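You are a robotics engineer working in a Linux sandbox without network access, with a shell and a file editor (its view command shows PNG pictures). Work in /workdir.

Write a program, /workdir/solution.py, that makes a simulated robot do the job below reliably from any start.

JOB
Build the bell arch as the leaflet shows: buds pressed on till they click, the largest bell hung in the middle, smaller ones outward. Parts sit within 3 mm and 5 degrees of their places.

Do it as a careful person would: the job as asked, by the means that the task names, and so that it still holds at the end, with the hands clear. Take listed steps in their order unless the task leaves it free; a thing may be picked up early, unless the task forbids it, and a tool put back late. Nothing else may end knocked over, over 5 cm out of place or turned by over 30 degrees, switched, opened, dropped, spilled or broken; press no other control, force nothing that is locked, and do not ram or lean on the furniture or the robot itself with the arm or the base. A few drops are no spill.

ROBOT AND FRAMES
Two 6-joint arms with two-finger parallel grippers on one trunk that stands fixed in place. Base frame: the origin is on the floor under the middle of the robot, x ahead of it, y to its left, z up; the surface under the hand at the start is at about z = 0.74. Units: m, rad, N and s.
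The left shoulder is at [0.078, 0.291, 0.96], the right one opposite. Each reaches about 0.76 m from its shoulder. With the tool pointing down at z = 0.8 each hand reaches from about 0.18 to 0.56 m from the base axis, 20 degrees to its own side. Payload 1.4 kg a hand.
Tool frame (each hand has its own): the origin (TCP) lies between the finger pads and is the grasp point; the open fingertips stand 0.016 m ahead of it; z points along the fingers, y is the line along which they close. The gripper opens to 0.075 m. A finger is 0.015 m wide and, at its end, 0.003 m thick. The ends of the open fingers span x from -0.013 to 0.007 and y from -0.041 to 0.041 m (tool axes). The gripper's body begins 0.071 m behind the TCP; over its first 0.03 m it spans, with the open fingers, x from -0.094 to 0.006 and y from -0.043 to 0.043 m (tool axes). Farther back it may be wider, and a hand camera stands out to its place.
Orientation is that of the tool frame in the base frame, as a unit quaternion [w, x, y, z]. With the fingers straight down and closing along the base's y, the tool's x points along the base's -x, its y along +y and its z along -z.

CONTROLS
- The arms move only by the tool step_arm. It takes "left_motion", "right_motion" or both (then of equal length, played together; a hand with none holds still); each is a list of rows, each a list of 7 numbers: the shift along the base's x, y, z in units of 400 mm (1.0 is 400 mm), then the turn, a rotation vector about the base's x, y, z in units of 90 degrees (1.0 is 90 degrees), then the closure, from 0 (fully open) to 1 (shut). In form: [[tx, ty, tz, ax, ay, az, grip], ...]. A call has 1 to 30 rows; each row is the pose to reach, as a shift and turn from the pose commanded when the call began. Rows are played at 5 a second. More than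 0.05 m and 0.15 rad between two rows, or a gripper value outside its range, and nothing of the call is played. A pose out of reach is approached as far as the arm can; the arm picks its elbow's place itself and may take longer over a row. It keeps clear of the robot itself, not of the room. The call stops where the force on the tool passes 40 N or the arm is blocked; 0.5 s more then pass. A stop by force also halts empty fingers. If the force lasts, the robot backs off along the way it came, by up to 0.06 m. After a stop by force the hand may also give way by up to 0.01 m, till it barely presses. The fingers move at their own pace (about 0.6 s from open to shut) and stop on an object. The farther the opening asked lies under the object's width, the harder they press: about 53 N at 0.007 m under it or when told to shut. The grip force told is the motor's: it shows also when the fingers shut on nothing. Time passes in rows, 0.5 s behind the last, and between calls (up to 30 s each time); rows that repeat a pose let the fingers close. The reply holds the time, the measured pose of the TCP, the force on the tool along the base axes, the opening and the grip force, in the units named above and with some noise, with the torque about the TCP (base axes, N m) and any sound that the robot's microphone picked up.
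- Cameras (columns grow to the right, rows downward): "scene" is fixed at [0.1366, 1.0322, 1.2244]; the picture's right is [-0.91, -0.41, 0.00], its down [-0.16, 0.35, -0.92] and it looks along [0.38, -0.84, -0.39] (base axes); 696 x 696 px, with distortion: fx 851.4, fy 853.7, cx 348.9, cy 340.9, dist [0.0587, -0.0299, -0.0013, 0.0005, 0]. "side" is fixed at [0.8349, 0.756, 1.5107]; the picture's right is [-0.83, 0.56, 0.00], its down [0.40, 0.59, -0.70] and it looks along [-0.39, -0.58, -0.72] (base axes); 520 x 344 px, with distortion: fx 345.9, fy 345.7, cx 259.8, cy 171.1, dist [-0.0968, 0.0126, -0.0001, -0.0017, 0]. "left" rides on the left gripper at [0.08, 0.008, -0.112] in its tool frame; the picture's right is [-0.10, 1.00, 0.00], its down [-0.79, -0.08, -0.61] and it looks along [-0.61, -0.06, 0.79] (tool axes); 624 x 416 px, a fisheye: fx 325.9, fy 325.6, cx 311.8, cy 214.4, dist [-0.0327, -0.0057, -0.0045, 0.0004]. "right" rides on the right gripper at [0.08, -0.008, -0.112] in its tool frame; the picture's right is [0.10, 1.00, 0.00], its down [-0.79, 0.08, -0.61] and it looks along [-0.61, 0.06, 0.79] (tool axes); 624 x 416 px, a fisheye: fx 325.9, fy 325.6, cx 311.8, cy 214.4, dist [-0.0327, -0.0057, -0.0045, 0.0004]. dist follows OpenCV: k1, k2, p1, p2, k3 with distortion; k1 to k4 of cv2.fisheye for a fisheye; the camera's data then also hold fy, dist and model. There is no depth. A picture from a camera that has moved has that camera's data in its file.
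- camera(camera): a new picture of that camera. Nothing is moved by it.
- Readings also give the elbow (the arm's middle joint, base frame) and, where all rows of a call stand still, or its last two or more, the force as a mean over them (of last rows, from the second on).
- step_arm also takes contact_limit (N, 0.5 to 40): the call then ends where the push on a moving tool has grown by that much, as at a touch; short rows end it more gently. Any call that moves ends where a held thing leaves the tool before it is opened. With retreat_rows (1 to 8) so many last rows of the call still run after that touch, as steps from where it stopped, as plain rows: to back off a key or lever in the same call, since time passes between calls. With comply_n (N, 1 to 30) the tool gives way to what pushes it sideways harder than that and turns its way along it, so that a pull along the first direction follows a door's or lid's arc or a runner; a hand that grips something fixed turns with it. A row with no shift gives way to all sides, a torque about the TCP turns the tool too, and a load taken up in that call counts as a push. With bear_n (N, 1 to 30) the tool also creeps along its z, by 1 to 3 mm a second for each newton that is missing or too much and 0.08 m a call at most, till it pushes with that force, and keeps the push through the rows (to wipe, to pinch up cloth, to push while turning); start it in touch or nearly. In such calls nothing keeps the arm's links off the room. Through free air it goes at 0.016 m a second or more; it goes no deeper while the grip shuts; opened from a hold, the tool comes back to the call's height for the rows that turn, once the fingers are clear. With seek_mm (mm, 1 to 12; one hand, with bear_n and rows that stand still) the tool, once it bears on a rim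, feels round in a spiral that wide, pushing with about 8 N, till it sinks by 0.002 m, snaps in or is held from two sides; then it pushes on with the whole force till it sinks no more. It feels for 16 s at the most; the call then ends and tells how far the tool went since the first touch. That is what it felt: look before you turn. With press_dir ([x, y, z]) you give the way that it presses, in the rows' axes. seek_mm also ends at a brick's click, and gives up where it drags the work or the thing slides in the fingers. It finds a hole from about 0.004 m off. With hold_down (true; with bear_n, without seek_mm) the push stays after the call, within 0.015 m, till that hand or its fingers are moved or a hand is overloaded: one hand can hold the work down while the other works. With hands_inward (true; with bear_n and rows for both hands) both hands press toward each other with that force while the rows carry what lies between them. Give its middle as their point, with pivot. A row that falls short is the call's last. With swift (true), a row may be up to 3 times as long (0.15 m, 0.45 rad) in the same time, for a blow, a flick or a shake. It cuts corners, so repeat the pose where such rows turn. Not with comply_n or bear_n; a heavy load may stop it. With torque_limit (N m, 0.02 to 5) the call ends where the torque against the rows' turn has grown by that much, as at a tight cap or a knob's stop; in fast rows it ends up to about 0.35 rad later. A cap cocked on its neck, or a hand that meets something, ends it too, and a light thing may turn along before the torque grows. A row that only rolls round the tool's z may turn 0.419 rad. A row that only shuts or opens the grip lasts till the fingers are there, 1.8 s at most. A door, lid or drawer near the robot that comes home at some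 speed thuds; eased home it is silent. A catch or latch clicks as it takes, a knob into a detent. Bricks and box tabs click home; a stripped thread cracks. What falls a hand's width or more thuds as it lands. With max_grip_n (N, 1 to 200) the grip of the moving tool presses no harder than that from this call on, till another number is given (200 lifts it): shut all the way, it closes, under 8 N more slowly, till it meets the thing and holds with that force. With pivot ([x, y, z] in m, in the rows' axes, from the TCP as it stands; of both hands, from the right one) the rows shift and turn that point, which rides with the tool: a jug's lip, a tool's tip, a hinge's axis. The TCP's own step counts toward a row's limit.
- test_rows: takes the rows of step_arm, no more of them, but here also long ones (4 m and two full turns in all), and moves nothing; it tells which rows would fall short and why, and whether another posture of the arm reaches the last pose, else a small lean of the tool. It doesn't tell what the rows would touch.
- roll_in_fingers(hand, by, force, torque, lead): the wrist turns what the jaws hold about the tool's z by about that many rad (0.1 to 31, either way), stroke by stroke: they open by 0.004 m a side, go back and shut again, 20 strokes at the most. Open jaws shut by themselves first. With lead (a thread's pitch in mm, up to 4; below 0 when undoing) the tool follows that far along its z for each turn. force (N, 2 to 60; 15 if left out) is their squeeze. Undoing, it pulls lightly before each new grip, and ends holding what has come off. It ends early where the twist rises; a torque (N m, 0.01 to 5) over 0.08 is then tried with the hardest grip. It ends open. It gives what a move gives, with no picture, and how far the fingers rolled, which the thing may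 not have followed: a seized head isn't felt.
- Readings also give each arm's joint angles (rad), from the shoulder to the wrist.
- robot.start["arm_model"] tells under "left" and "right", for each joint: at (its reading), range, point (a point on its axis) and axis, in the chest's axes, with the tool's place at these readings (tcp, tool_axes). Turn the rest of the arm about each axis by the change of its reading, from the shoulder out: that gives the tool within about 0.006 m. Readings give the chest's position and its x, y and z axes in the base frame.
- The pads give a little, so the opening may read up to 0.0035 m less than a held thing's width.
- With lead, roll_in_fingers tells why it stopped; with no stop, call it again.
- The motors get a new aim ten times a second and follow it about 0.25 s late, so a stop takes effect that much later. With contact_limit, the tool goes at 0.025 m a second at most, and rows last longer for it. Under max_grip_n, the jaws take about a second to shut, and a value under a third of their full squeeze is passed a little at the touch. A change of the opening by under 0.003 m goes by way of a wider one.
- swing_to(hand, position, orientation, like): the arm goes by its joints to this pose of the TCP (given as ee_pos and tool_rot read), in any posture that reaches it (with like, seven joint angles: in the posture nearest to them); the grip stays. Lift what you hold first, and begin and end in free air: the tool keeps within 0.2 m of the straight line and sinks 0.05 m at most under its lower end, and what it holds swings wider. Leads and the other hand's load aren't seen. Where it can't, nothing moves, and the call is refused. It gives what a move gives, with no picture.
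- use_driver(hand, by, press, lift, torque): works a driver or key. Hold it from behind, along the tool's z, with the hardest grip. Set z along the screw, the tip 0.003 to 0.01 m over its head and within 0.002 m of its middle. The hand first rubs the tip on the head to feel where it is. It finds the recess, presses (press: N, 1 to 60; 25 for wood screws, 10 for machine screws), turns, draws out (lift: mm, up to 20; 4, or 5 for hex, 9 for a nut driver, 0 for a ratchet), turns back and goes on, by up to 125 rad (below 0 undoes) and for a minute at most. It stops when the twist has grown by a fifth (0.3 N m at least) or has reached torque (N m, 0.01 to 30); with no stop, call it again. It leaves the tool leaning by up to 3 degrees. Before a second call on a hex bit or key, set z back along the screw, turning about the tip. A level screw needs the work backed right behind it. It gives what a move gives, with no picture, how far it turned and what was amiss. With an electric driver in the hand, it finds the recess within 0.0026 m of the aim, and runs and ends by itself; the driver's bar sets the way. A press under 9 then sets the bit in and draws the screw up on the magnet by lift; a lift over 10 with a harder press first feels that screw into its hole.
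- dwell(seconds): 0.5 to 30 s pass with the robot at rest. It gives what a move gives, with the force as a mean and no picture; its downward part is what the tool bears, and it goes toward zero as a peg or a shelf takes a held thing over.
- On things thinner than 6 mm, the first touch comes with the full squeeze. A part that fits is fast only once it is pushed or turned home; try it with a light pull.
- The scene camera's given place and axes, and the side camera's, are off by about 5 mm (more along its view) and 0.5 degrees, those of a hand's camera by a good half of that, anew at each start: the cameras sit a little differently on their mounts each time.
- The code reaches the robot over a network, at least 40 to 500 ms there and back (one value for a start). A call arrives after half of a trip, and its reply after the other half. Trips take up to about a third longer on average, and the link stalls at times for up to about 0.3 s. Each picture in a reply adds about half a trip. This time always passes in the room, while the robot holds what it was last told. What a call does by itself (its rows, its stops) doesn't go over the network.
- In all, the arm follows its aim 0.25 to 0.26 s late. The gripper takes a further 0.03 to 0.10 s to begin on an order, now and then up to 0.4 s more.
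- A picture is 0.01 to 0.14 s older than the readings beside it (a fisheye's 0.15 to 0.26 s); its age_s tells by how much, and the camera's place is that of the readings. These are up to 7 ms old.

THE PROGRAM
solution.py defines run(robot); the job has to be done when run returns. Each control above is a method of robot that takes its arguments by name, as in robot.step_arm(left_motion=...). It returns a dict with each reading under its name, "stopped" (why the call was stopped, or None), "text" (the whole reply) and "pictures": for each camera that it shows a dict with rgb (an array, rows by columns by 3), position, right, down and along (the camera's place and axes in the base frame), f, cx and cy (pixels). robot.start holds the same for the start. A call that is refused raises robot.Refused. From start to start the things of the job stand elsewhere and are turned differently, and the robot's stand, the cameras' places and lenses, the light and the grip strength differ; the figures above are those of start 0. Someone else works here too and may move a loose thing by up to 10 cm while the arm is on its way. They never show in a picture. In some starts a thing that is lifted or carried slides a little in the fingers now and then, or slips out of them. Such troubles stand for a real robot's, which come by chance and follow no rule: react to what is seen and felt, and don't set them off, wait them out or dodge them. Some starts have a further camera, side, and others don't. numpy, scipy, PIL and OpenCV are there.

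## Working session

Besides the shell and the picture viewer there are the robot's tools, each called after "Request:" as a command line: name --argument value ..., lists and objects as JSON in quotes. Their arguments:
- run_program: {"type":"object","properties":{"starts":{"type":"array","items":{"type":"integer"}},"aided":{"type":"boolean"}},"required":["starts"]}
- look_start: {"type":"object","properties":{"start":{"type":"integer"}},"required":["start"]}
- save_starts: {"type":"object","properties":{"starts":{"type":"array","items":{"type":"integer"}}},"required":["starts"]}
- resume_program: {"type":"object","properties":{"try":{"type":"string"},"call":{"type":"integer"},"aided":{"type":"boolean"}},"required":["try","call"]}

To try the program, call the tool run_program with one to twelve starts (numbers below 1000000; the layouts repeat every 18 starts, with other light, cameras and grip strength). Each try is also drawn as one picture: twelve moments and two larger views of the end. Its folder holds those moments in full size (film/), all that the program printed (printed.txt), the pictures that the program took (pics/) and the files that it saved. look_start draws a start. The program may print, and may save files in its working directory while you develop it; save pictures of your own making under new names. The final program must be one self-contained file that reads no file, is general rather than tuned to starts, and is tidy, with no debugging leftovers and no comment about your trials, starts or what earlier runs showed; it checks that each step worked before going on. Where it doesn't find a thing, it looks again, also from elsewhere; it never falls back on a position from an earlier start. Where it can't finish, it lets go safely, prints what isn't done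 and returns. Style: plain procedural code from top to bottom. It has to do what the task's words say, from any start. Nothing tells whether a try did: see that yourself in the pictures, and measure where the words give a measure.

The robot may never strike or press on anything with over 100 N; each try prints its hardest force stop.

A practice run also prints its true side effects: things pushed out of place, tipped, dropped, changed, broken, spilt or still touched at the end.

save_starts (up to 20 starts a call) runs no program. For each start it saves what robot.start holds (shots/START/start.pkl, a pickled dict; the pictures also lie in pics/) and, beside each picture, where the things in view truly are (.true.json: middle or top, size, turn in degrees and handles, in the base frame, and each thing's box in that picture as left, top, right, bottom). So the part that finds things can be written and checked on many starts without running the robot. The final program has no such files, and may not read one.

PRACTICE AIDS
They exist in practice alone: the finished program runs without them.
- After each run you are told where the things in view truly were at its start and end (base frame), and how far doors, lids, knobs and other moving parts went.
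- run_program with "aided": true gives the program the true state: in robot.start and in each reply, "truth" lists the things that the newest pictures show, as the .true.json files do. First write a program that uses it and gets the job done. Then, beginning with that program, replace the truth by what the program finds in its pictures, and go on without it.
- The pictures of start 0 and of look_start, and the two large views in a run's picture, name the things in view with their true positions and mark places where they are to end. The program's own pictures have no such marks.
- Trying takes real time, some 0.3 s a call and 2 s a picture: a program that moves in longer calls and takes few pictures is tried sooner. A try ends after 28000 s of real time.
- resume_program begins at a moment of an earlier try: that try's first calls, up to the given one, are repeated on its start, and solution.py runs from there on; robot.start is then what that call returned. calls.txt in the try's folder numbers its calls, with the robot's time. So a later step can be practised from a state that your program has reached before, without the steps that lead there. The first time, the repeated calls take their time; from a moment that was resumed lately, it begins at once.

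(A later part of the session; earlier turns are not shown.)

View /workdir/tmp/leaf.png

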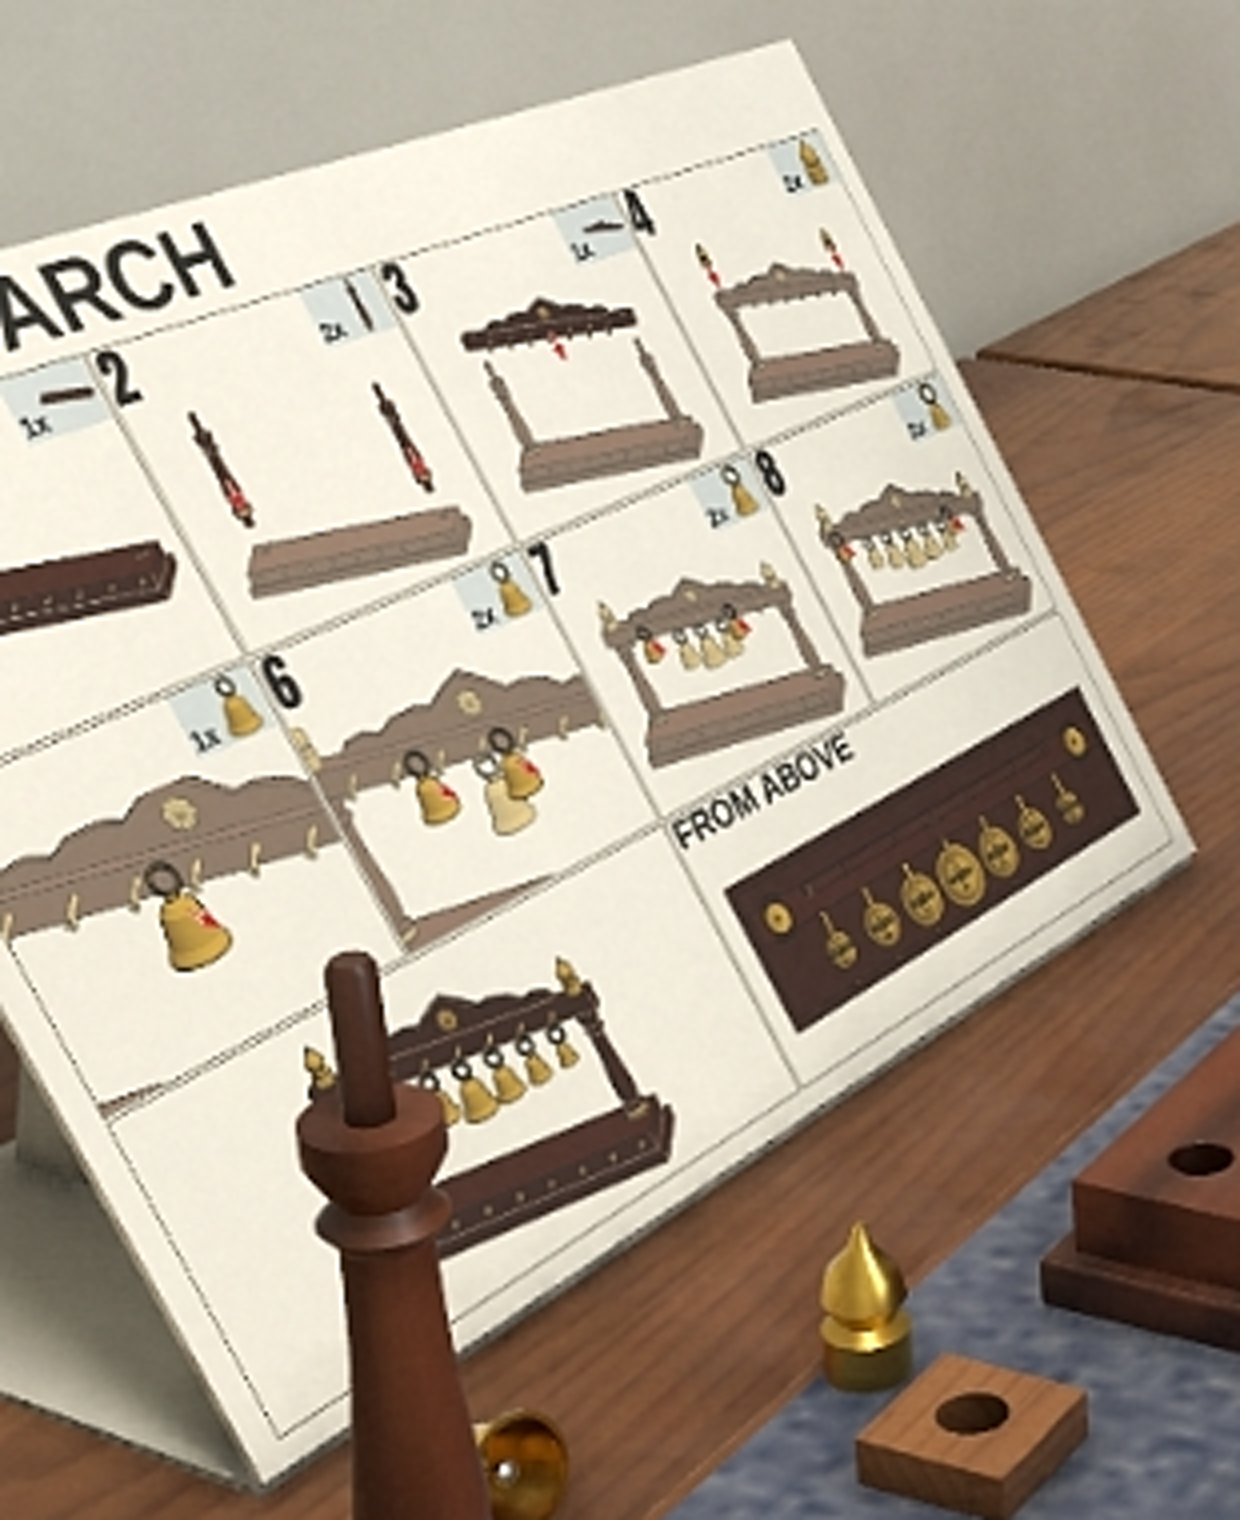

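View /workdir/tmp/sheet0.png

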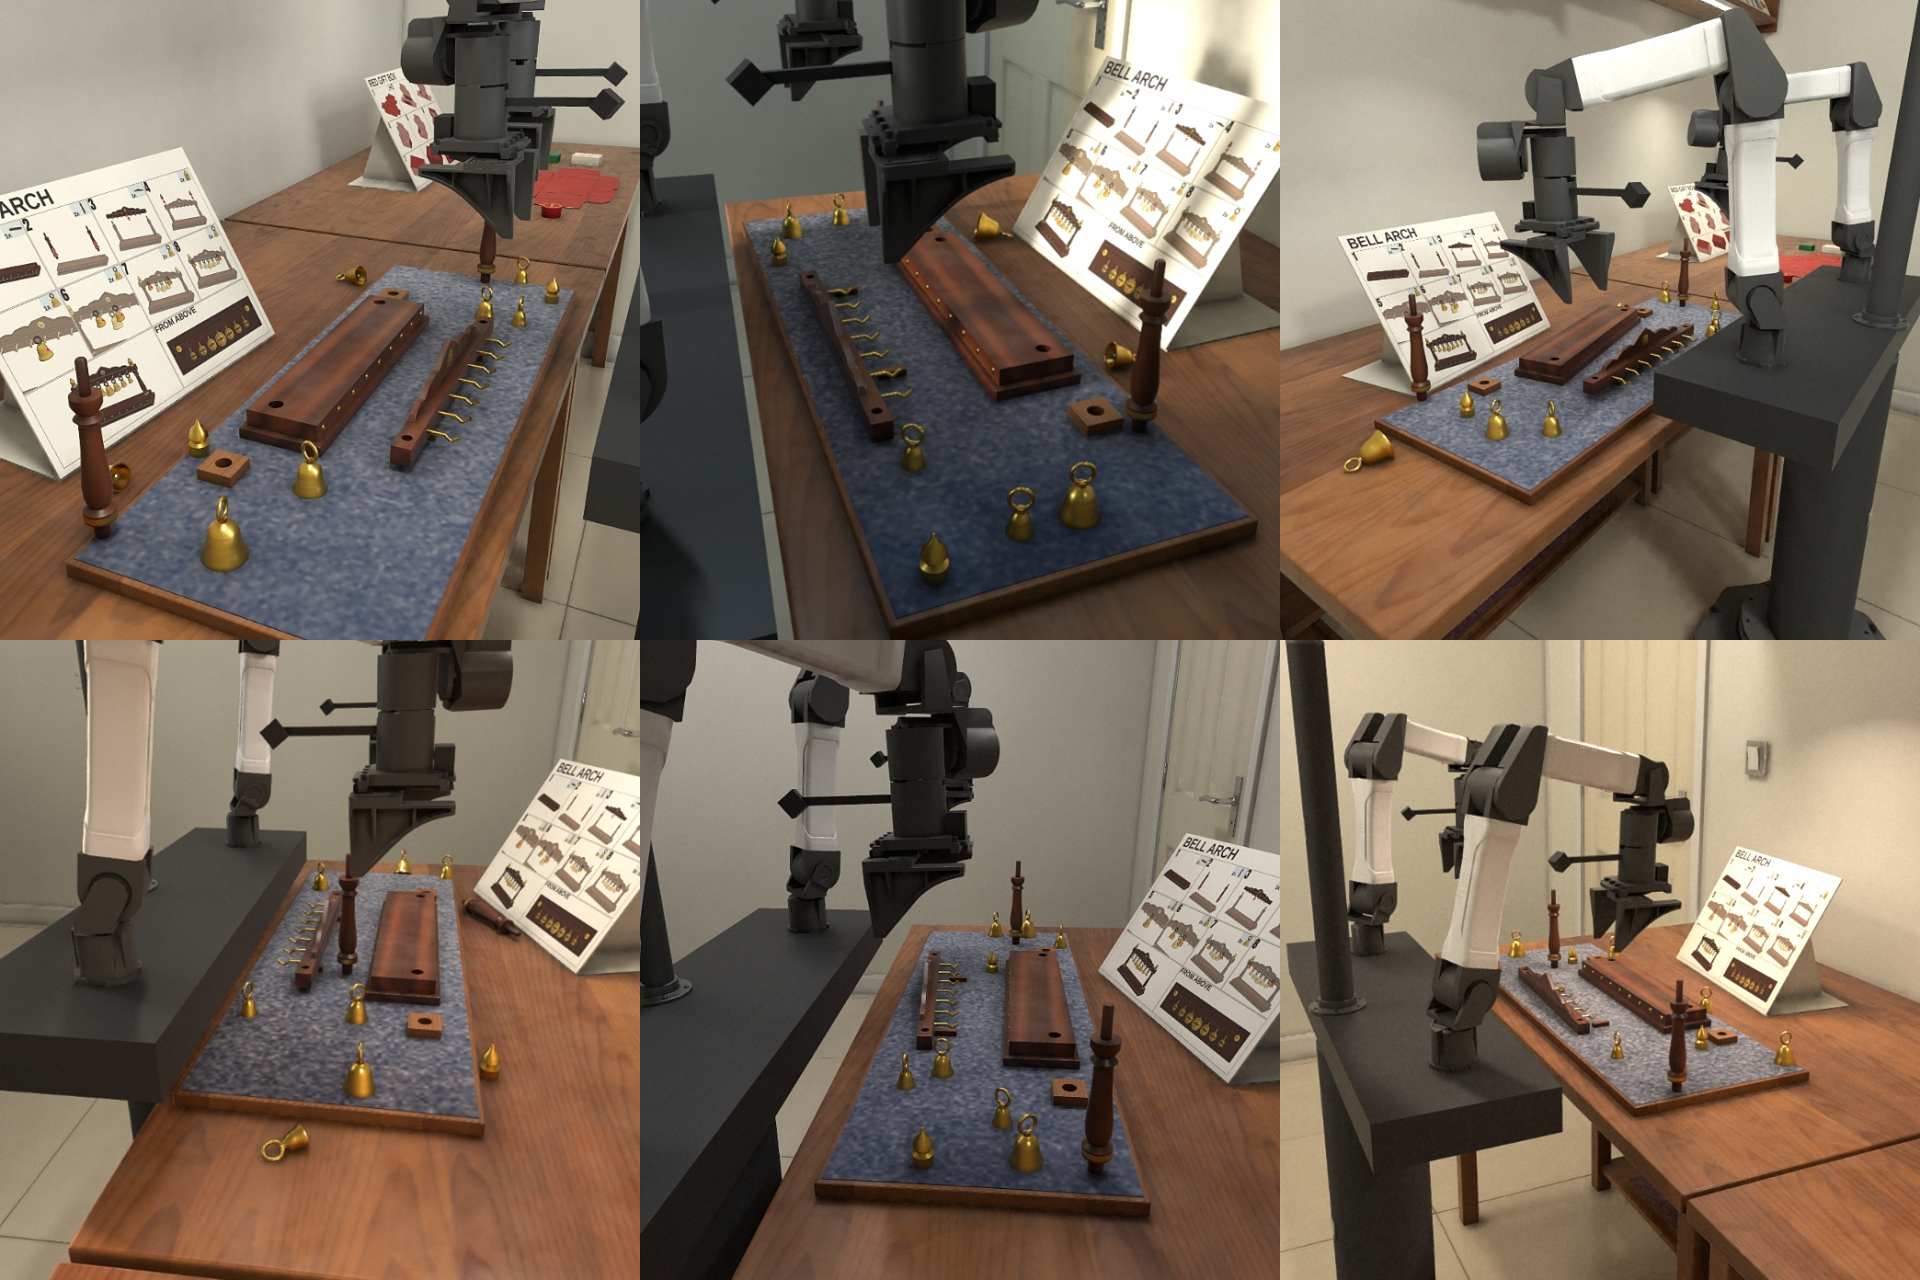

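```bash
cd /workdir && sed -n 91,300p tmp/layouts.txt | sed 's/\[0.03, 0.029, 0.179\]//; s/\[0.39, 0.1, 0.035\]//; s/\[0.37, 0.061, 0.064\]//; s/\[0.86, 0.32, 0.031\]//; s/brass//; s/  */ /g; s/\[.000_scene.png.*000_side.png.\]/side/' 
```

```text
 turned post [0.4, -0.321, 0.847] 96.0 0
 turned post [0.473, 0.354, 0.847] -161.0 0
--- 6 [-0.023, 1.3485, 1.1943] side
 blue felt board [0.409, 0.092, 0.755] -91.0 0
 bud [0.383, 0.557, 0.75] -5.0 95
 bud [0.408, -0.33, 0.778] -107.0 0
 large bell [0.494, 0.583, 0.752] 175.0 107
 lintel [0.324, 0.093, 0.799] -91.0 0
 medium bell [0.384, 0.38, 0.786] 99.0 0
 medium bell [0.399, -0.162, 0.786] 55.0 0
 rosewood plinth [0.479, 0.091, 0.775] -91.0 0
 small bell [0.267, 0.418, 0.783] 11.0 0
 small bell [0.392, 0.026, 0.783] -30.0 0
 tiny bell [0.279, -0.181, 0.78] -167.0 0
 tiny bell [0.438, -0.25, 0.78] -122.0 0
 turned post [0.368, 0.451, 0.847] 4.0 0
 turned post [0.605, -0.265, 0.83] 6.0 0
--- 7 [-0.025, -1.0311, 1.1898] side
 blue felt board [0.412, 0.207, 0.755] -90.0 0
 bud [0.445, -0.069, 0.778] 55.0 0
 bud [0.49, 0.296, 0.778] 128.0 0
 large bell [0.48, 0.383, 0.789] 30.0 0
 lintel [0.328, 0.206, 0.799] -90.0 0
 medium bell [0.392, 0.474, 0.786] 38.0 0
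 medium bell [0.512, -0.277, 0.75] 176.0 106
 rosewood plinth [0.614, 0.083, 0.772] 8.0 4
 small bell [0.367, -0.074, 0.783] -4.0 0
 small bell [0.529, 0.546, 0.783] -1.0 0
 tiny bell [0.314, -0.044, 0.78] -90.0 0
 tiny bell [0.406, -0.154, 0.78] -134.0 0
 turned post [0.475, 0.512, 0.847] 15.0 0
 turned post [0.587, -0.062, 0.83] -52.0 0
--- 8 [0.1598, -0.5997, 1.1643] side
 blue felt board [0.319, 0.244, 0.755] -88.0 0
 bud [0.324, -0.155, 0.778] -120.0 0
 bud [0.374, 0.525, 0.778] -126.0 0
 large bell [0.193, 0.619, 0.789] 103.0 0
 lintel [0.235, 0.241, 0.799] -88.0 0
 medium bell [0.283, 0.59, 0.786] 164.0 0
 medium bell [0.442, -0.072, 0.786] 179.0 0
 rosewood plinth [0.389, 0.246, 0.775] -88.0 0
 small bell [0.266, 0.657, 0.783] -23.0 0
 small bell [0.306, -0.007, 0.783] -88.0 0
 tiny bell [0.233, -0.108, 0.78] 14.0 0
 tiny bell [0.27, -0.15, 0.78] 23.0 0
 turned post [0.232, -0.01, 0.847] 88.0 0
 turned post [0.541, 0.192, 0.755] 33.0 90
--- 9 [-0.0181, 0.8899, 1.1381] side
 blue felt board [0.37, 0.066, 0.755] -90.0 0
 bud [0.221, 0.175, 0.778] 178.0 0
 bud [0.434, -0.343, 0.778] 9.0 0
 large bell [0.346, 0.337, 0.789] -59.0 0
 lintel [0.285, 0.066, 0.799] -90.0 0
 medium bell [0.267, 0.34, 0.786] -147.0 0
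 medium bell [0.383, -0.316, 0.786] -166.0 0
 rosewood plinth [0.44, 0.066, 0.775] -90.0 0
 small bell [0.291, 0.416, 0.783] 71.0 0
 small bell [0.562, -0.03, 0.765] 12.0 0
 tiny bell [0.27, -0.184, 0.78] -90.0 0
 tiny bell [0.292, -0.334, 0.78] -115.0 0
 turned post [0.419, -0.257, 0.847] -163.0 0
 turned post [0.525, 0.39, 0.847] -169.0 0
--- 10 [0.6485, -0.7251, 1.2665] side
 bell arch leaflet [0.634, 0.26, 0.873] -81.0 0
 blue felt board [0.309, 0.037, 0.755] -89.0 0
 bud [0.462, 0.15, 0.778] -33.0 0
 bud [0.514, -0.249, 0.76] 131.0 0
 large bell [0.423, 0.463, 0.789] 174.0 0
 lintel [0.224, 0.036, 0.799] -89.0 0
 medium bell [0.273, 0.293, 0.786] -41.0 0
 medium bell [0.359, -0.265, 0.786] -98.0 0
 rosewood plinth [0.379, 0.038, 0.775] -89.0 0
 small bell [0.288, -0.202, 0.783] -99.0 0
 small bell [0.462, 0.228, 0.783] 38.0 0
 tiny bell [0.206, -0.235, 0.78] -11.0 0
 tiny bell [0.304, -0.332, 0.78] -144.0 0
 turned post [0.226, 0.425, 0.847] 18.0 0
 turned post [0.517, -0.324, 0.83] -156.0 0
--- 11 [0.1901, 1.6326, 1.4243] side
 blue felt board [0.371, 0.041, 0.755] -87.0 0
 bud [0.257, 0.418, 0.778] -139.0 0
 bud [0.341, -0.336, 0.778] 3.0 0
 large bell [0.298, 0.361, 0.789] -93.0 0
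 lintel [0.278, 0.012, 0.792] 105.0 5
 medium bell [0.394, 0.273, 0.786] -108.0 0
 medium bell [0.521, -0.297, 0.786] 66.0 0
 rosewood plinth [0.441, 0.044, 0.775] -87.0 0
 small bell [0.238, -0.217, 0.783] 86.0 0
 small bell [0.354, 0.381, 0.783] -75.0 0
 tiny bell [0.283, -0.214, 0.78] -87.0 0
 tiny bell [0.327, -0.384, 0.78] 17.0 0
 turned post [0.531, 0.204, 0.83] 172.0 0
 turned post [0.648, -0.187, 0.755] 92.0 90
--- 12 [-0.144, 0.8485, 1.2436] side
 blue felt board [0.463, 0.194, 0.755] -89.0 0
 bud [0.471, 0.511, 0.778] 130.0 0
 bud [0.528, -0.164, 0.778] -56.0 0
 large bell [0.422, 0.45, 0.789] -1.0 0
 lintel [0.379, 0.193, 0.799] -89.0 0
 medium bell [0.373, 0.602, 0.786] 132.0 0
 medium bell [0.692, -0.017, 0.75] -84.0 106
 rosewood plinth [0.533, 0.196, 0.775] -89.0 0
 small bell [0.361, -0.065, 0.783] 16.0 0
 small bell [0.61, 0.439, 0.783] 106.0 0
 tiny bell [0.321, 0.036, 0.78] -55.0 0
 tiny bell [0.489, -0.224, 0.78] 174.0 0
 turned post [0.452, 0.169, 0.847] 98.0 0
 turned post [0.66, -0.124, 0.83] -17.0 0
--- 13 [0.1365, 1.3249, 1.2194] side
 blue felt board [0.424, 0.048, 0.755] -90.0 0
 bud [0.438, 0.268, 0.778] -98.0 0
 bud [0.57, -0.372, 0.778] 2.0 0
 large bell [0.636, 0.315, 0.759] 78.0 94
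 lintel [0.34, 0.048, 0.799] -90.0 0
 medium bell [0.327, 0.428, 0.786] -128.0 0
 medium bell [0.474, -0.322, 0.786] 178.0 0
 rosewood plinth [0.494, 0.048, 0.775] -90.0 0
 small bell [0.293, -0.344, 0.783] 2.0 0
 small bell [0.574, 0.463, 0.783] 51.0 0
 tiny bell [0.34, -0.283, 0.78] 165.0 0
 tiny bell [0.4, -0.326, 0.78] 64.0 0
 turned post [0.619, -0.054, 0.83] -23.0 0
 turned post [0.662, 0.219, 0.807] -54.0 46
--- 14 [-0.3286, 1.6307, 1.5247] side
 blue felt board [0.468, 0.174, 0.755] -91.0 0
 bud [0.466, -0.25, 0.778] 83.0 0
 bud [0.607, 0.501, 0.778] -46.0 0
 large bell [0.461, 0.587, 0.789] -38.0 0
 lintel [0.344, 0.145, 0.79] 91.0 0
 medium bell [0.384, 0.39, 0.786] -91.0 0
 medium bell [0.619, -0.232, 0.786] -42.0 0
 rosewood plinth [0.589, 0.158, 0.775] 88.0 0
 small bell [0.387, 0.511, 0.783] 26.0 0
 small bell [0.481, 0.046, 0.783] -94.0 0
 tiny bell [0.366, -0.075, 0.78] -91.0 0
 tiny bell [0.522, -0.21, 0.78] -179.0 0
 turned post [0.443, 0.311, 0.847] 93.0 0
 turned post [0.472, -0.059, 0.847] 109.0 0
--- 15 [0.4737, 0.9183, 1.1677] side
 blue felt board [0.413, 0.049, 0.755] -92.0 0
 bud [0.476, 0.345, 0.778] -128.0 0
 bud [0.547, -0.305, 0.778] 36.0 0
 large bell [0.367, 0.435, 0.789] 51.0 0
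 lintel [0.329, 0.051, 0.799] -92.0 0
 medium bell [0.399, 0.125, 0.786] -105.0 0
 medium bell [0.561, -0.232, 0.786] 115.0 0
 rosewood plinth [0.483, 0.047, 0.775] -92.0 0
 small bell [0.284, -0.262, 0.783] -158.0 0
 small bell [0.452, 0.442, 0.783] -167.0 0
 tiny bell [0.306, -0.198, 0.78] -92.0 0
 tiny bell [0.35, -0.326, 0.78] -80.0 0
 turned post [0.415, -0.351, 0.847] 117.0 0
 turned post [0.514, 0.452, 0.847] -35.0 0
--- 16 [-0.1861, 1.1767, 1.2889] side
 bell arch leaflet [0.621, 0.448, 0.873] -90.0 0
 blue felt board [0.324, 0.248, 0.755] -90.0 0
 bud [0.36, -0.035, 0.778] -101.0 0
 bud [0.508, 0.432, 0.751] -89.0 88
 large bell [0.36, 0.568, 0.789] 145.0 0
 lintel [0.24, 0.248, 0.799] -90.0 0
 medium bell [0.194, 0.559, 0.786] -82.0 0
 medium bell [0.269, -0.133, 0.786] 33.0 0
 rosewood plinth [0.394, 0.248, 0.775] -90.0 0
 small bell [0.242, 0.622, 0.783] 30.0 0
 small bell [0.323, 0.014, 0.783] -178.0 0
 tiny bell [0.227, 0.022, 0.78] 91.0 0
 tiny bell [0.373, -0.11, 0.78] 84.0 0
 turned post [0.302, 0.144, 0.847] -78.0 0
 turned post [0.377, 0.781, 0.754] -7.0 90
--- 17 [-0.0029, 1.189, 1.1902] side
 bell arch leaflet [0.638, 0.372, 0.873] -95.0 0
 blue felt board [0.306, 0.201, 0.755] -89.0 0
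 bud [0.251, -0.207, 0.778] 61.0 0
 bud [0.335, 0.529, 0.778] 33.0 0
 large bell [0.376, 0.693, 0.752] 6.0 107
 lintel [0.221, 0.199, 0.799] -89.0 0
 medium bell [0.415, 0.536, 0.786] 145.0 0
 medium bell [0.53, -0.178, 0.75] -98.0 107
 rosewood plinth [0.376, 0.201, 0.775] -89.0 0
 small bell [0.244, 0.453, 0.783] 79.0 0
 small bell [0.289, -0.05, 0.783] -89.0 0
 tiny bell [0.193, -0.018, 0.78] 54.0 0
 tiny bell [0.37, -0.155, 0.78] -46.0 0
 turned post [0.445, 0.592, 0.847] 163.0 0
 turned post [0.519, 0.092, 0.83] 34.0 0
```

View /workdir/tmp/sheet1.png

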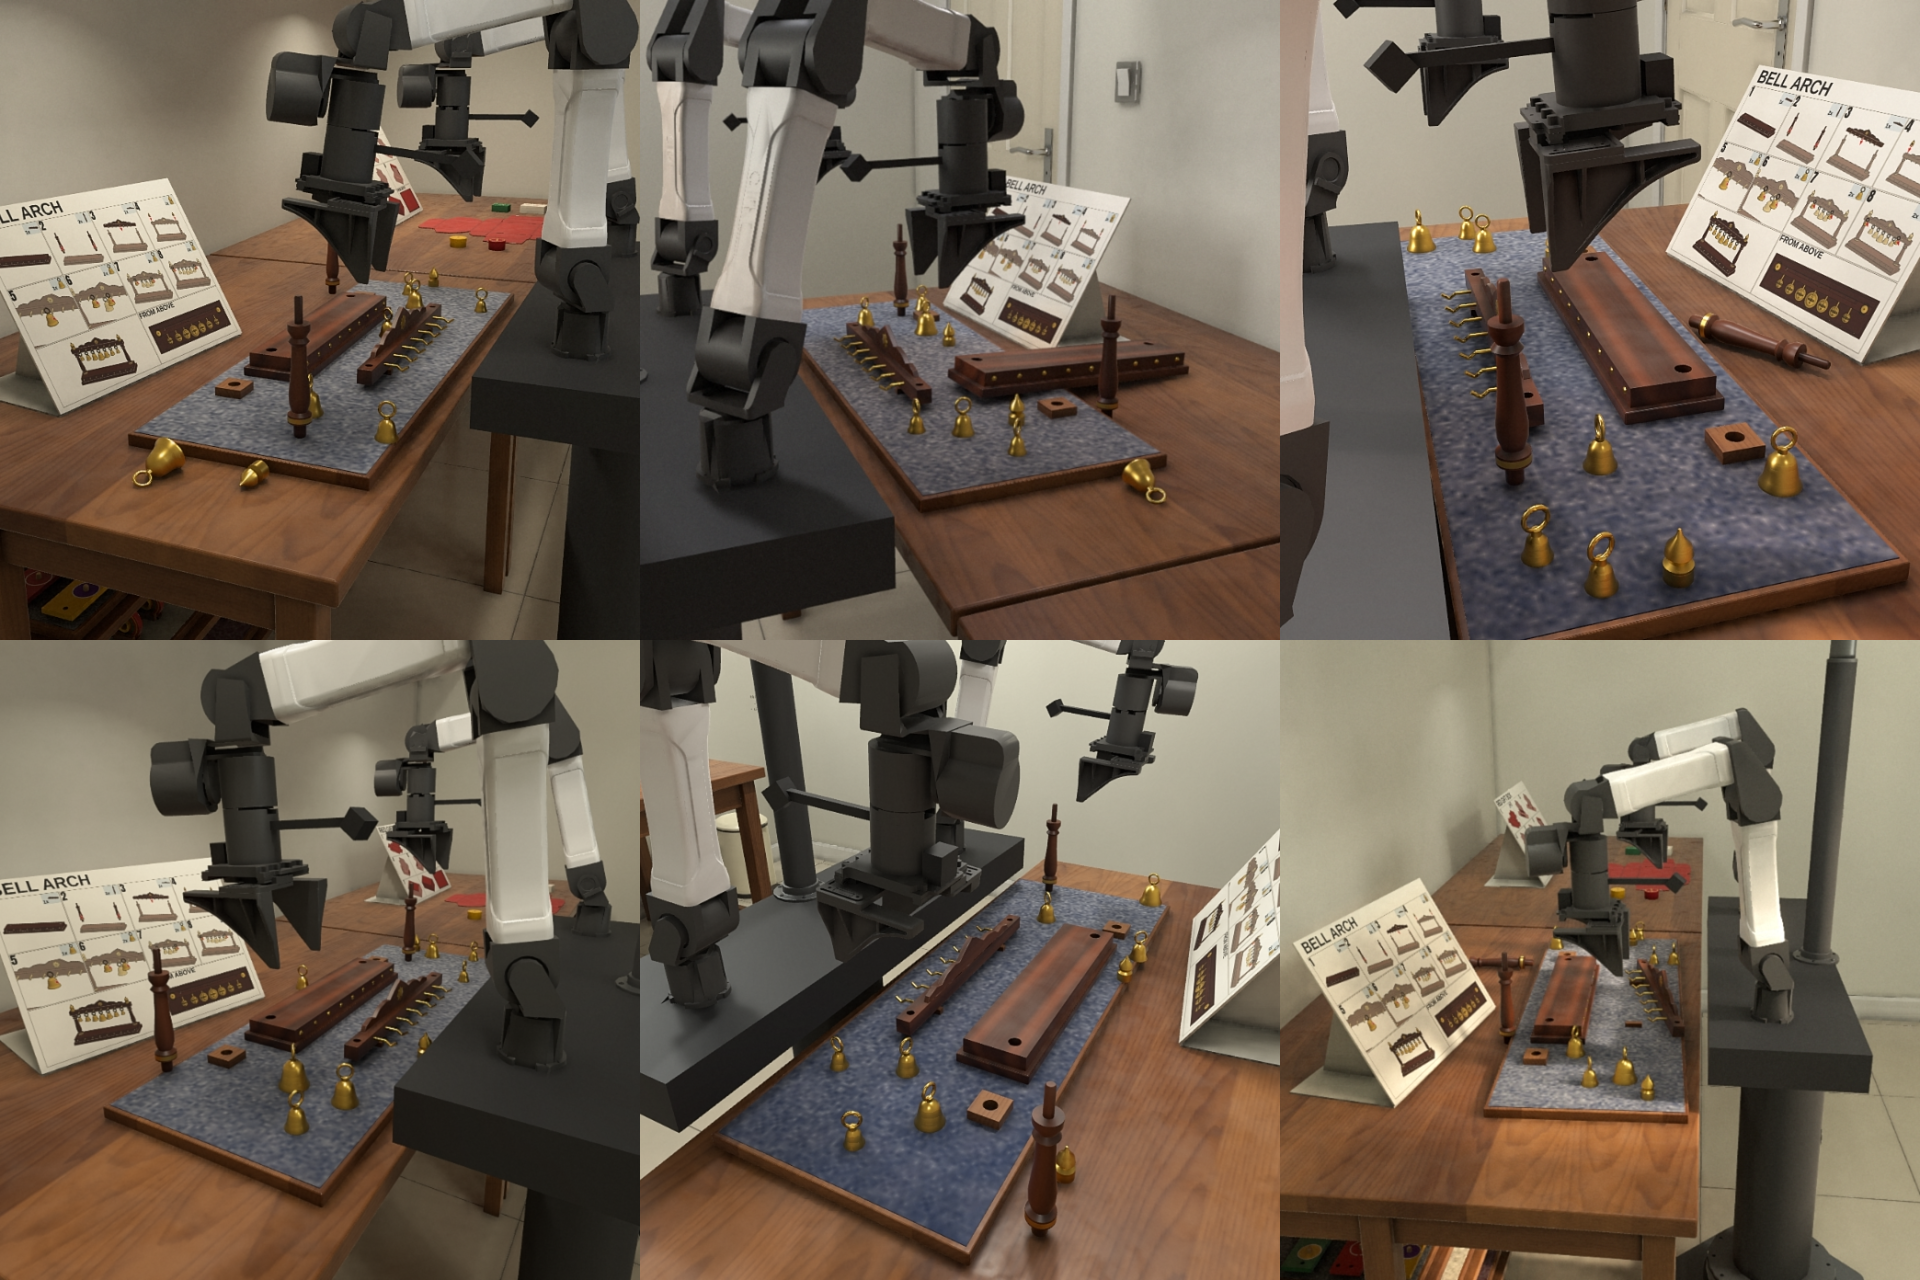

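View /workdir/tmp/sheet2.png

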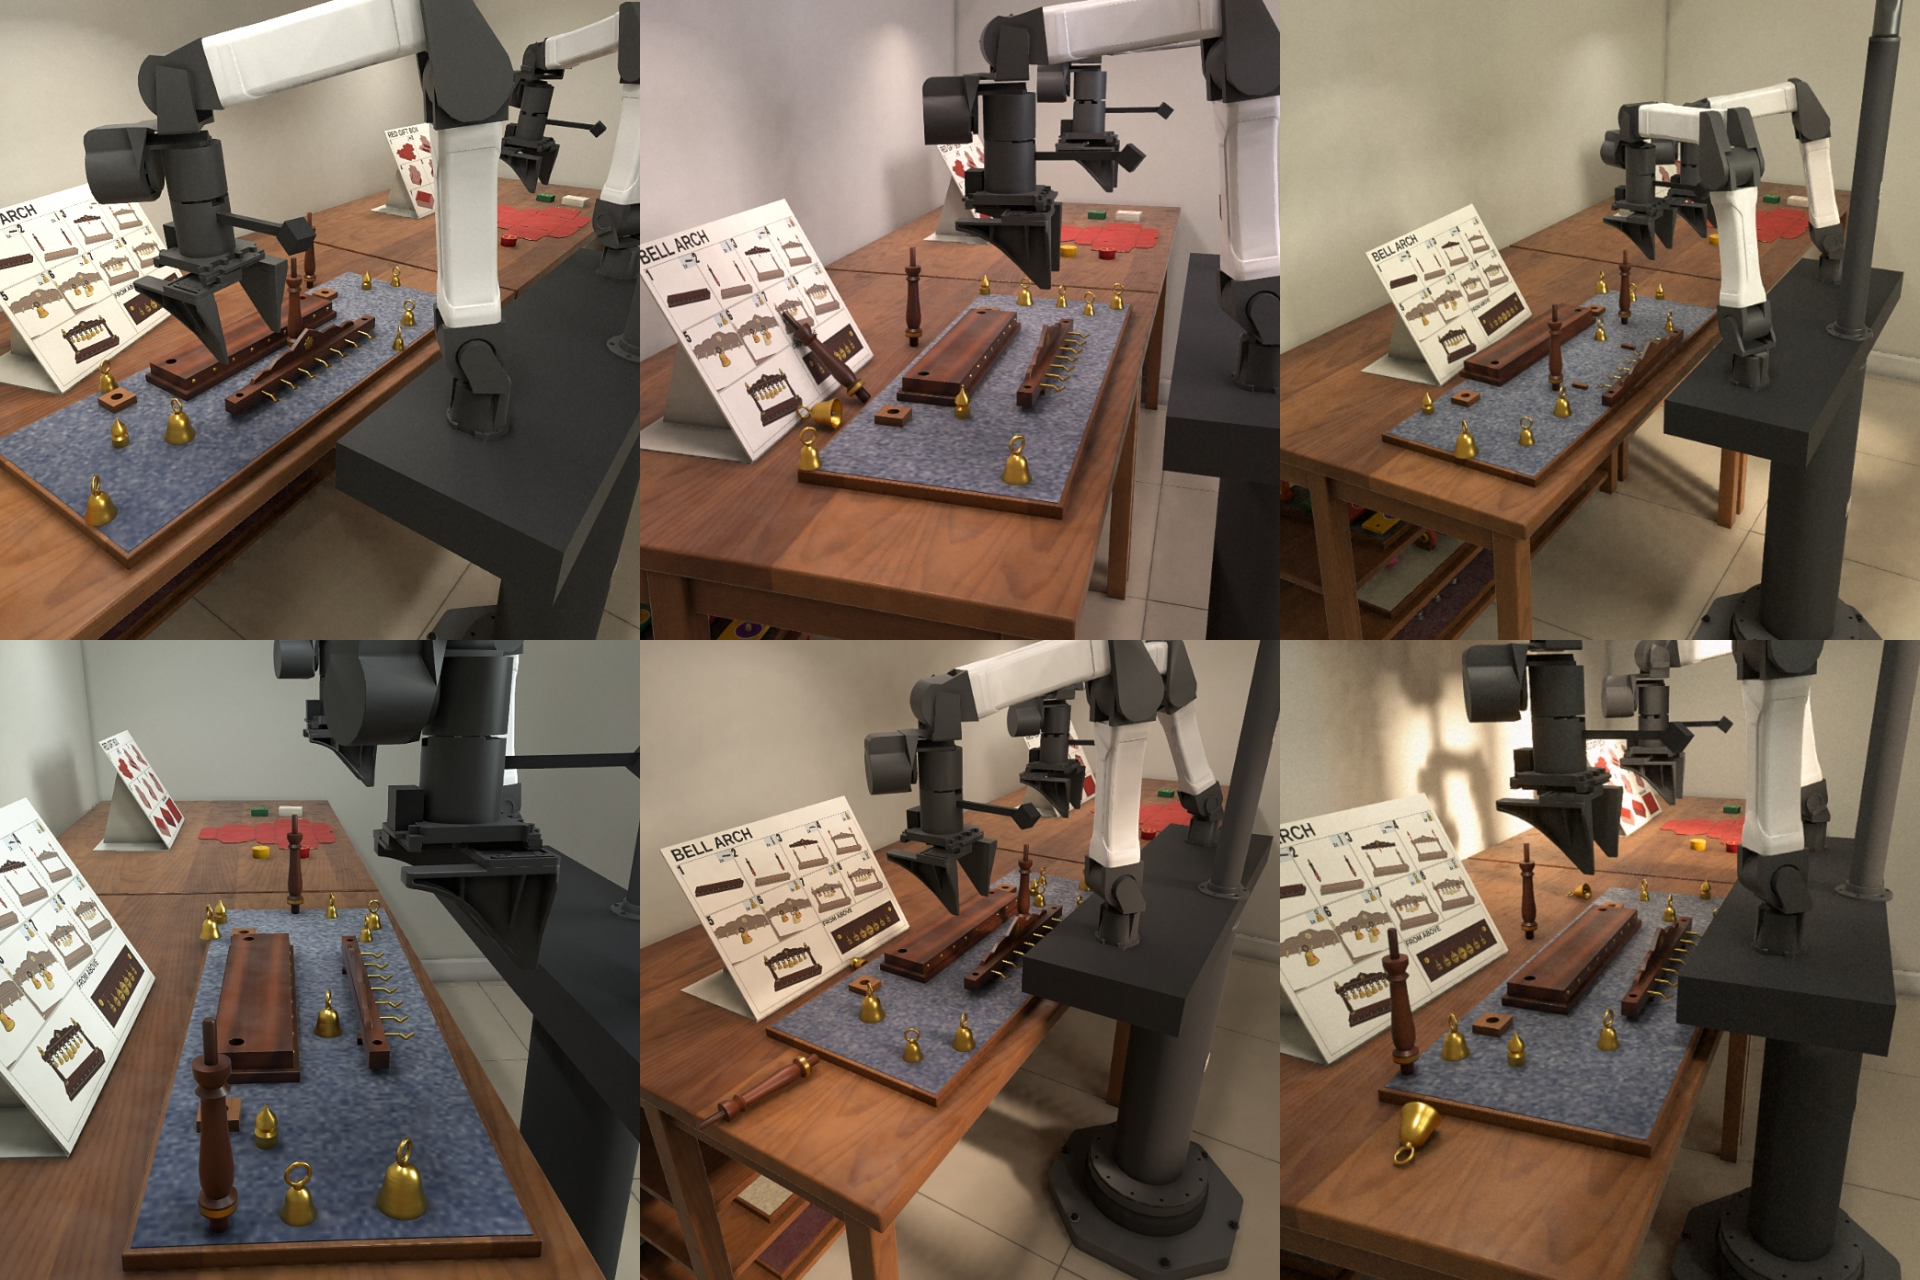

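```bash
cd /workdir && mkdir -p src dev
python3 - <<'E'
import pickle, numpy as np
from scipy.spatial.transform import Rotation as Rot
np.set_printoptions(precision=4,suppress=True,linewidth=150)
# reduce arm model to zero posture, over all starts
for side in ['left','right']:
    P=[];A=[];T=[];RR=[]
    for s in range(18):
        d=pickle.load(open(f'shots/{s}/start.pkl','rb'))
        m=d['arm_model'][side]
        pts=np.array(m['point']);ax=np.array(m['axis']);q=np.array(m['at']);tcp=np.array(m['tcp']);R=np.array(m['tool_axes']).T
        q0=np.array([0,0,0,np.pi/2,np.pi/2,np.pi/2,0])
        for j in [6,5,4,3,1,0]:
            r=Rot.from_rotvec(ax[j]/np.linalg.norm(ax[j])*(q0[j]-q[j])).as_matrix()
            for k in range(j+1,7):
                pts[k]=pts[j]+r@(pts[k]-pts[j]); ax[k]=r@ax[k]
            tcp=pts[j]+r@(tcp-pts[j]); R=r@R
        P.append(pts);A.append(ax);T.append(tcp);RR.append(R)
    print(side); print(np.hstack([np.mean(P,0),np.mean(A,0)])); print(np.std(P,0).max(),np.std(A,0).max()); print(np.mean(T,0),np.std(T,0)); print(np.mean(RR,0))
for s in range(18):
    d=pickle.load(open(f'shots/{s}/start.pkl','rb'))
    out=[]
    for side in ['left','right']:
        p=d['pictures'][side]; w,x,y,z=d[side+'_tool_rot']; R=Rot.from_quat([x,y,z,w]).as_matrix()
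        out+= [R.T@(p['position']-np.array(d[side+'_ee_pos'])), R.T@p['along']]
    print(s,d['chest position'],d['left_ee_pos'],p['f'],p['cx'],p['cy'],p['rgb'].shape,out[0],out[1],list(d['pictures']))
E
cat > solution.py <<'E'
import time, os, sys, pickle
import numpy as np
def run(robot):
    print(os.getcwd(), os.path.exists('/workdir/src'), sys.version, os.cpu_count())
    print([a for a in dir(robot) if not a.startswith('__')])
    t=time.time()
    r=robot.step_arm(left_motion=[[0,0,0.05,0,0,0,0]])
    print(time.time()-t, r['text'], list(r.keys()), list(r['pictures']))
    t=time.time()
    r=robot.camera(camera='left')
    print(time.time()-t, r['text'], list(r.keys()), list(r['pictures']))
    t=time.time()
    r=robot.test_rows(left_motion=[[1,0,0.05,0,0,0,0]])
    print(time.time()-t, r)
    t=time.time()
    r=robot.step_arm(left_motion=[[0,0,0.05*np.sin(i/5),0,0,0,0] for i in range(30)])
    print(time.time()-t, r['clock'])
    t=time.time()
    r=robot.dwell(seconds=1)
    print(time.time()-t, r['text'])
    t=time.time()
    r=robot.swing_to(hand='left',position=[0.35,0.3,1.0],orientation=[0,0,1,0])
    print(time.time()-t, r['text'])
    t=time.time()
    r=robot.camera(camera='scene')
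    print(time.time()-t, r.get('truth'))
    t=time.time(); a=np.random.rand(1000,1000); [a@a for _ in range(10)]; print('matmul',time.time()-t)
E
```

```text
left
[[ 0.06    0.3    -0.0409  0.      0.     -1.    ]
 [ 0.08    0.3    -0.     -0.      1.      0.    ]
 [ 0.08    0.3    -0.      0.      0.      0.    ]
 [ 0.08    0.3     0.264  -0.      1.      0.    ]
 [ 0.325   0.3     0.324  -0.      1.     -0.    ]
 [ 0.3645  0.3     0.25    1.      0.     -0.    ]
 [ 0.325   0.3     0.2147  0.     -0.      1.    ]]
4.605448188494435e-05 8.774797751954175e-05
[0.281  0.3    0.0837] [0. 0. 0.]
[[-1. -0. -0.]
 [ 0.  1.  0.]
 [ 0.  0. -1.]]
right
[[ 0.06   -0.3    -0.0409  0.      0.      1.    ]
 [ 0.08   -0.3    -0.      0.      1.      0.    ]
 [ 0.08   -0.3    -0.      0.      0.      0.    ]
 [ 0.08   -0.3     0.264   0.      1.     -0.    ]
 [ 0.325  -0.3     0.324   0.      1.     -0.    ]
 [ 0.3645 -0.3     0.25   -1.      0.      0.    ]
 [ 0.325  -0.3     0.2147 -0.      0.     -1.    ]]
3.830476506904641e-05 6.807684546611138e-05
[ 0.281  -0.3     0.0837] [0. 0. 0.]
[[-1.  0. -0.]
 [-0.  1.  0.]
 [ 0. -0. -1.]]
0 [-0.0001, 0.0, 0.9601] [0.2895, 0.1655, 0.9829] 325.9 311.8 214.4 (416, 624, 3) [ 0.0796  0.0068 -0.1102] [-0.6089 -0.0608  0.7909] ['scene', 'right', 'left', 'side']
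1 [-0.0, -0.0001, 0.9599] [0.2882, 0.4189, 0.9825] 325.9 311.8 214.4 (416, 624, 3) [ 0.0795  0.0087 -0.1102] [-0.611  -0.0608  0.7892] ['scene', 'right', 'left', 'side']
2 [0.0001, 0.0001, 0.9601] [0.2438, 0.4894, 0.9814] 325.9 311.8 214.4 (416, 624, 3) [ 0.0796  0.0064 -0.1104] [-0.6089 -0.0598  0.791 ] ['scene', 'right', 'left', 'side']
3 [-0.0, -0.0002, 0.9598] [0.2997, 0.4036, 0.9824] 325.9 311.8 214.4 (416, 624, 3) [ 0.0799  0.0093 -0.1102] [-0.6072 -0.0601  0.7922] ['scene', 'right', 'left', 'side']
4 [-0.0003, -0.0, 0.9599] [0.2394, 0.4902, 1.0142] 325.9 311.8 214.4 (416, 624, 3) [ 0.0818  0.008  -0.1096] [-0.6079 -0.0595  0.7917] ['scene', 'right', 'left', 'side']
5 [0.0, 0.0001, 0.96] [0.2731, 0.4469, 0.9829] 325.9 311.8 214.4 (416, 624, 3) [ 0.0789  0.0068 -0.1101] [-0.6094 -0.0596  0.7907] ['scene', 'right', 'left', 'side']
6 [-0.0, -0.0001, 0.96] [0.2751, 0.4463, 0.9877] 325.9 311.8 214.4 (416, 624, 3) [ 0.0795  0.0095 -0.1096] [-0.6083 -0.0599  0.7914] ['scene', 'right', 'left', 'side']
7 [-0.0001, 0.0001, 0.9599] [0.2628, 0.4629, 1.0102] 325.9 311.8 214.4 (416, 624, 3) [ 0.0813  0.0072 -0.1104] [-0.6089 -0.0578  0.7912] ['scene', 'right', 'left', 'side']
8 [-0.0, 0.0002, 0.96] [0.2198, 0.5066, 0.9815] 325.9 311.8 214.4 (416, 624, 3) [ 0.0787  0.0076 -0.1102] [-0.6085 -0.0582  0.7914] ['scene', 'right', 'left', 'side']
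9 [0.0001, 0.0, 0.96] [0.2866, 0.4199, 0.9808] 325.9 311.8 214.4 (416, 624, 3) [ 0.0783  0.008  -0.1102] [-0.6088 -0.0594  0.7912] ['scene', 'right', 'left', 'side']
10 [-0.0, 0.0002, 0.9602] [0.2963, 0.4025, 0.9801] 325.9 311.8 214.4 (416, 624, 3) [ 0.0812  0.0078 -0.11  ] [-0.6087 -0.0581  0.7912] ['scene', 'right', 'left', 'side']
11 [-0.0001, -0.0, 0.96] [0.3015, 0.3907, 0.9821] 325.9 311.8 214.4 (416, 624, 3) [ 0.079   0.0084 -0.1104] [-0.6086 -0.059   0.7913] ['scene', 'right', 'left', 'side']
12 [-0.0003, -0.0001, 0.9602] [0.2416, 0.4838, 0.9811] 325.9 311.8 214.4 (416, 624, 3) [ 0.0808  0.009  -0.1102] [-0.6094 -0.0613  0.7905] ['scene', 'right', 'left', 'side']
13 [0.0001, 0.0001, 0.9599] [0.3026, 0.3903, 1.0043] 325.9 311.8 214.4 (416, 624, 3) [ 0.0805  0.0063 -0.1101] [-0.6099 -0.0594  0.7902] ['scene', 'right', 'left', 'side']
14 [0.0001, 0.0001, 0.9601] [0.2986, 0.1457, 1.0264] 325.9 311.8 214.4 (416, 624, 3) [ 0.0788  0.0077 -0.1102] [-0.6082 -0.0611  0.7914] ['scene', 'right', 'left', 'side']
15 [0.0, -0.0001, 0.9601] [0.2924, 0.4096, 0.9819] 325.9 311.8 214.4 (416, 624, 3) [ 0.0788  0.0081 -0.1105] [-0.6084 -0.061   0.7913] ['scene', 'right', 'left', 'side']
16 [-0.0, 0.0001, 0.9601] [0.2093, 0.5166, 0.9807] 325.9 311.8 214.4 (416, 624, 3) [ 0.0809  0.0081 -0.1102] [-0.608  -0.0581  0.7918] ['scene', 'right', 'left', 'side']
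17 [0.0001, 0.0, 0.96] [0.2481, 0.476, 1.0116] 325.9 311.8 214.4 (416, 624, 3) [ 0.0805  0.0064 -0.1102] [-0.6079 -0.0586  0.7918] ['scene', 'right', 'left', 'side']
```

Request:
run_program --starts '[9]' --aided true

```text
start 9: the program ran to its end; ended at 12 s after 7 calls; force stops 0; side effects: none; picture: runs/002_start9/film.png
truly, at the start (base frame, m): rosewood plinth middle [0.44, 0.066, 0.775], turned -90.0 degrees; turned post middle [0.525, 0.39, 0.847], turned -169.0 degrees; turned post middle [0.419, -0.257, 0.847], turned -163.0 degrees; lintel middle [0.285, 0.066, 0.799], turned -90.0 degrees; tiny brass bell middle [0.27, -0.184, 0.78], turned -90.0 degrees; small brass bell middle [0.291, 0.416, 0.783], turned 71.0 degrees; medium brass bell middle [0.383, -0.316, 0.786], turned -166.0 degrees; large brass bell middle [0.346, 0.337, 0.789], turned -59.0 degrees; medium brass bell middle [0.267, 0.34, 0.786], turned -147.0 degrees; small brass bell middle [0.562, -0.03, 0.765], turned 12.0 degrees; tiny brass bell middle [0.292, -0.334, 0.78], turned -115.0 degrees; brass bud middle [0.221, 0.175, 0.778], turned 178.0 degrees; brass bud middle [0.434, -0.343, 0.778], turned 9.0 degrees; blue felt board middle [0.37, 0.066, 0.755], turned -90.0 degrees
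truly, at the end (base frame, m): rosewood plinth middle [0.44, 0.066, 0.775], turned -90.0 degrees; turned post middle [0.525, 0.39, 0.847], turned -169.0 degrees; turned post middle [0.419, -0.257, 0.847], turned -163.0 degrees; lintel middle [0.285, 0.066, 0.799], turned -90.0 degrees; tiny brass bell middle [0.27, -0.184, 0.78], turned -90.0 degrees; small brass bell middle [0.291, 0.416, 0.783], turned 71.0 degrees; medium brass bell middle [0.383, -0.316, 0.786], turned -166.0 degrees; large brass bell middle [0.346, 0.337, 0.789], turned -59.0 degrees; medium brass bell middle [0.267, 0.34, 0.786], turned -147.0 degrees; small brass bell middle [0.562, -0.03, 0.765], turned 12.0 degrees; tiny brass bell middle [0.292, -0.334, 0.78], turned -115.0 degrees; brass bud middle [0.221, 0.175, 0.778], turned 178.0 degrees; brass bud middle [0.434, -0.343, 0.778], turned 9.0 degrees; blue felt board middle [0.37, 0.066, 0.755], turned -90.0 degrees; bell arch leaflet middle [0.736, 0.243, 0.873], turned -104.0 degrees
 -0.02]
right_gripper_width: 0.0749
right_gripper_force: 0.1
right_joint angles: [0.176, 0.272, 0.0, 1.501, 1.368, 1.559, 0.169]
right_elbow: [0.149, -0.284, 1.2138]
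chest position: [0.0001, 0.0, 0.96]
chest axes: [[1.0, -0.0001, 0.0], [0.0001, 1.0, 0.0], [0.0, 0.0, 1.0]]
2.1389365196228027 [{'name': 'rosewood plinth', 'centre': [0.44, 0.066, 0.775], 'size': [0.39, 0.1, 0.035], 'yaw': -90.0, 'tilt': 0, 'foot_top_z': [0.758, 0.793]}, {'name': 'turned post', 'centre': [0.525, 0.39, 0.847], 'size': [0.03, 0.029, 0.179], 'yaw': -169.0, 'tilt': 0, 'foot_top_z': [0.758, 0.937]}, {'name': 'turned post', 'centre': [0.419, -0.257, 0.847], 'size': [0.03, 0.029, 0.179], 'yaw': -163.0, 'tilt': 0, 'foot_top_z': [0.758, 0.937]}, {'name': 'lintel', 'centre': [0.285, 0.066, 0.799], 'size': [0.37, 0.061, 0.064], 'yaw': -90.0, 'tilt': 0, 'foot_top_z': [0.767, 0.831]}, {'name': 'tiny brass bell', 'centre': [0.27, -0.184, 0.78], 'size': [0.024, 0.024, 0.045], 'yaw': -90.0, 'tilt': 0, 'foot_top_z': [0.758, 0.803]}, {'name': 'small brass bell', 'centre': [0.291, 0.416, 0.783], 'size': [0.03, 0.03, 0.05], 'yaw': 71.0, 'tilt': 0, 'foot_top_z': [0.758, 0.808]}, {'name': 'medium brass bell', 'centre': [0.383, -0.316, 0.786], 'size': [0.036, 0.036, 0.055], 'yaw': -166.0, 'tilt': 0, 'foot_top_z': [0.758, 0.813]}, {'name': 'large brass bell', 'centre': [0.346, 0.337, 0.789], 'size': [0.043, 0.043, 0.061], 'yaw': -59.0, 'tilt': 0, 'foot_top_z': [0.758, 0.819]}, {'name': 'medium brass bell', 'centre': [0.267, 0.34, 0.786], 'size': [0.036, 0.036, 0.055], 'yaw': -147.0, 'tilt': 0, 'foot_top_z': [0.758, 0.813]}, {'name': 'small brass bell', 'centre': [0.562, -0.03, 0.765], 'size': [0.03, 0.03, 0.05], 'yaw': 12.0, 'tilt': 0, 'foot_top_z': [0.74, 0.79]}, {'name': 'tiny brass bell', 'centre': [0.292, -0.334, 0.78], 'size': [0.024, 0.024, 0.045], 'yaw': -115.0, 'tilt': 0, 'foot_top_z': [0.758, 0.803]}, {'name': 'brass bud', 'centre': [0.221, 0.175, 0.778], 'size': [0.022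, 0.022, 0.041], 'yaw': 178.0, 'tilt': 0, 'foot_top_z': [0.758, 0.799]}, {'name': 'brass bud', 'centre': [0.434, -0.343, 0.778], 'size': [0.022, 0.022, 0.041], 'yaw': 9.0, 'tilt': 0, 'foot_top_z': [0.758, 0.799]}, {'name': 'blue felt board', 'centre': [0.37, 0.066, 0.755], 'size': [0.86, 0.32, 0.031], 'yaw': -90.0, 'tilt': 0, 'foot_top_z': [0.74, 0.771]}, {'name': 'bell arch leaflet', 'centre': [0.736, 0.243, 0.873], 'size': [0.42, 0.193, 0.265], 'yaw': -104.0, 'tilt': 0, 'foot_top_z': [0.74, 1.005]}]
matmul 0.9108097553253174
```

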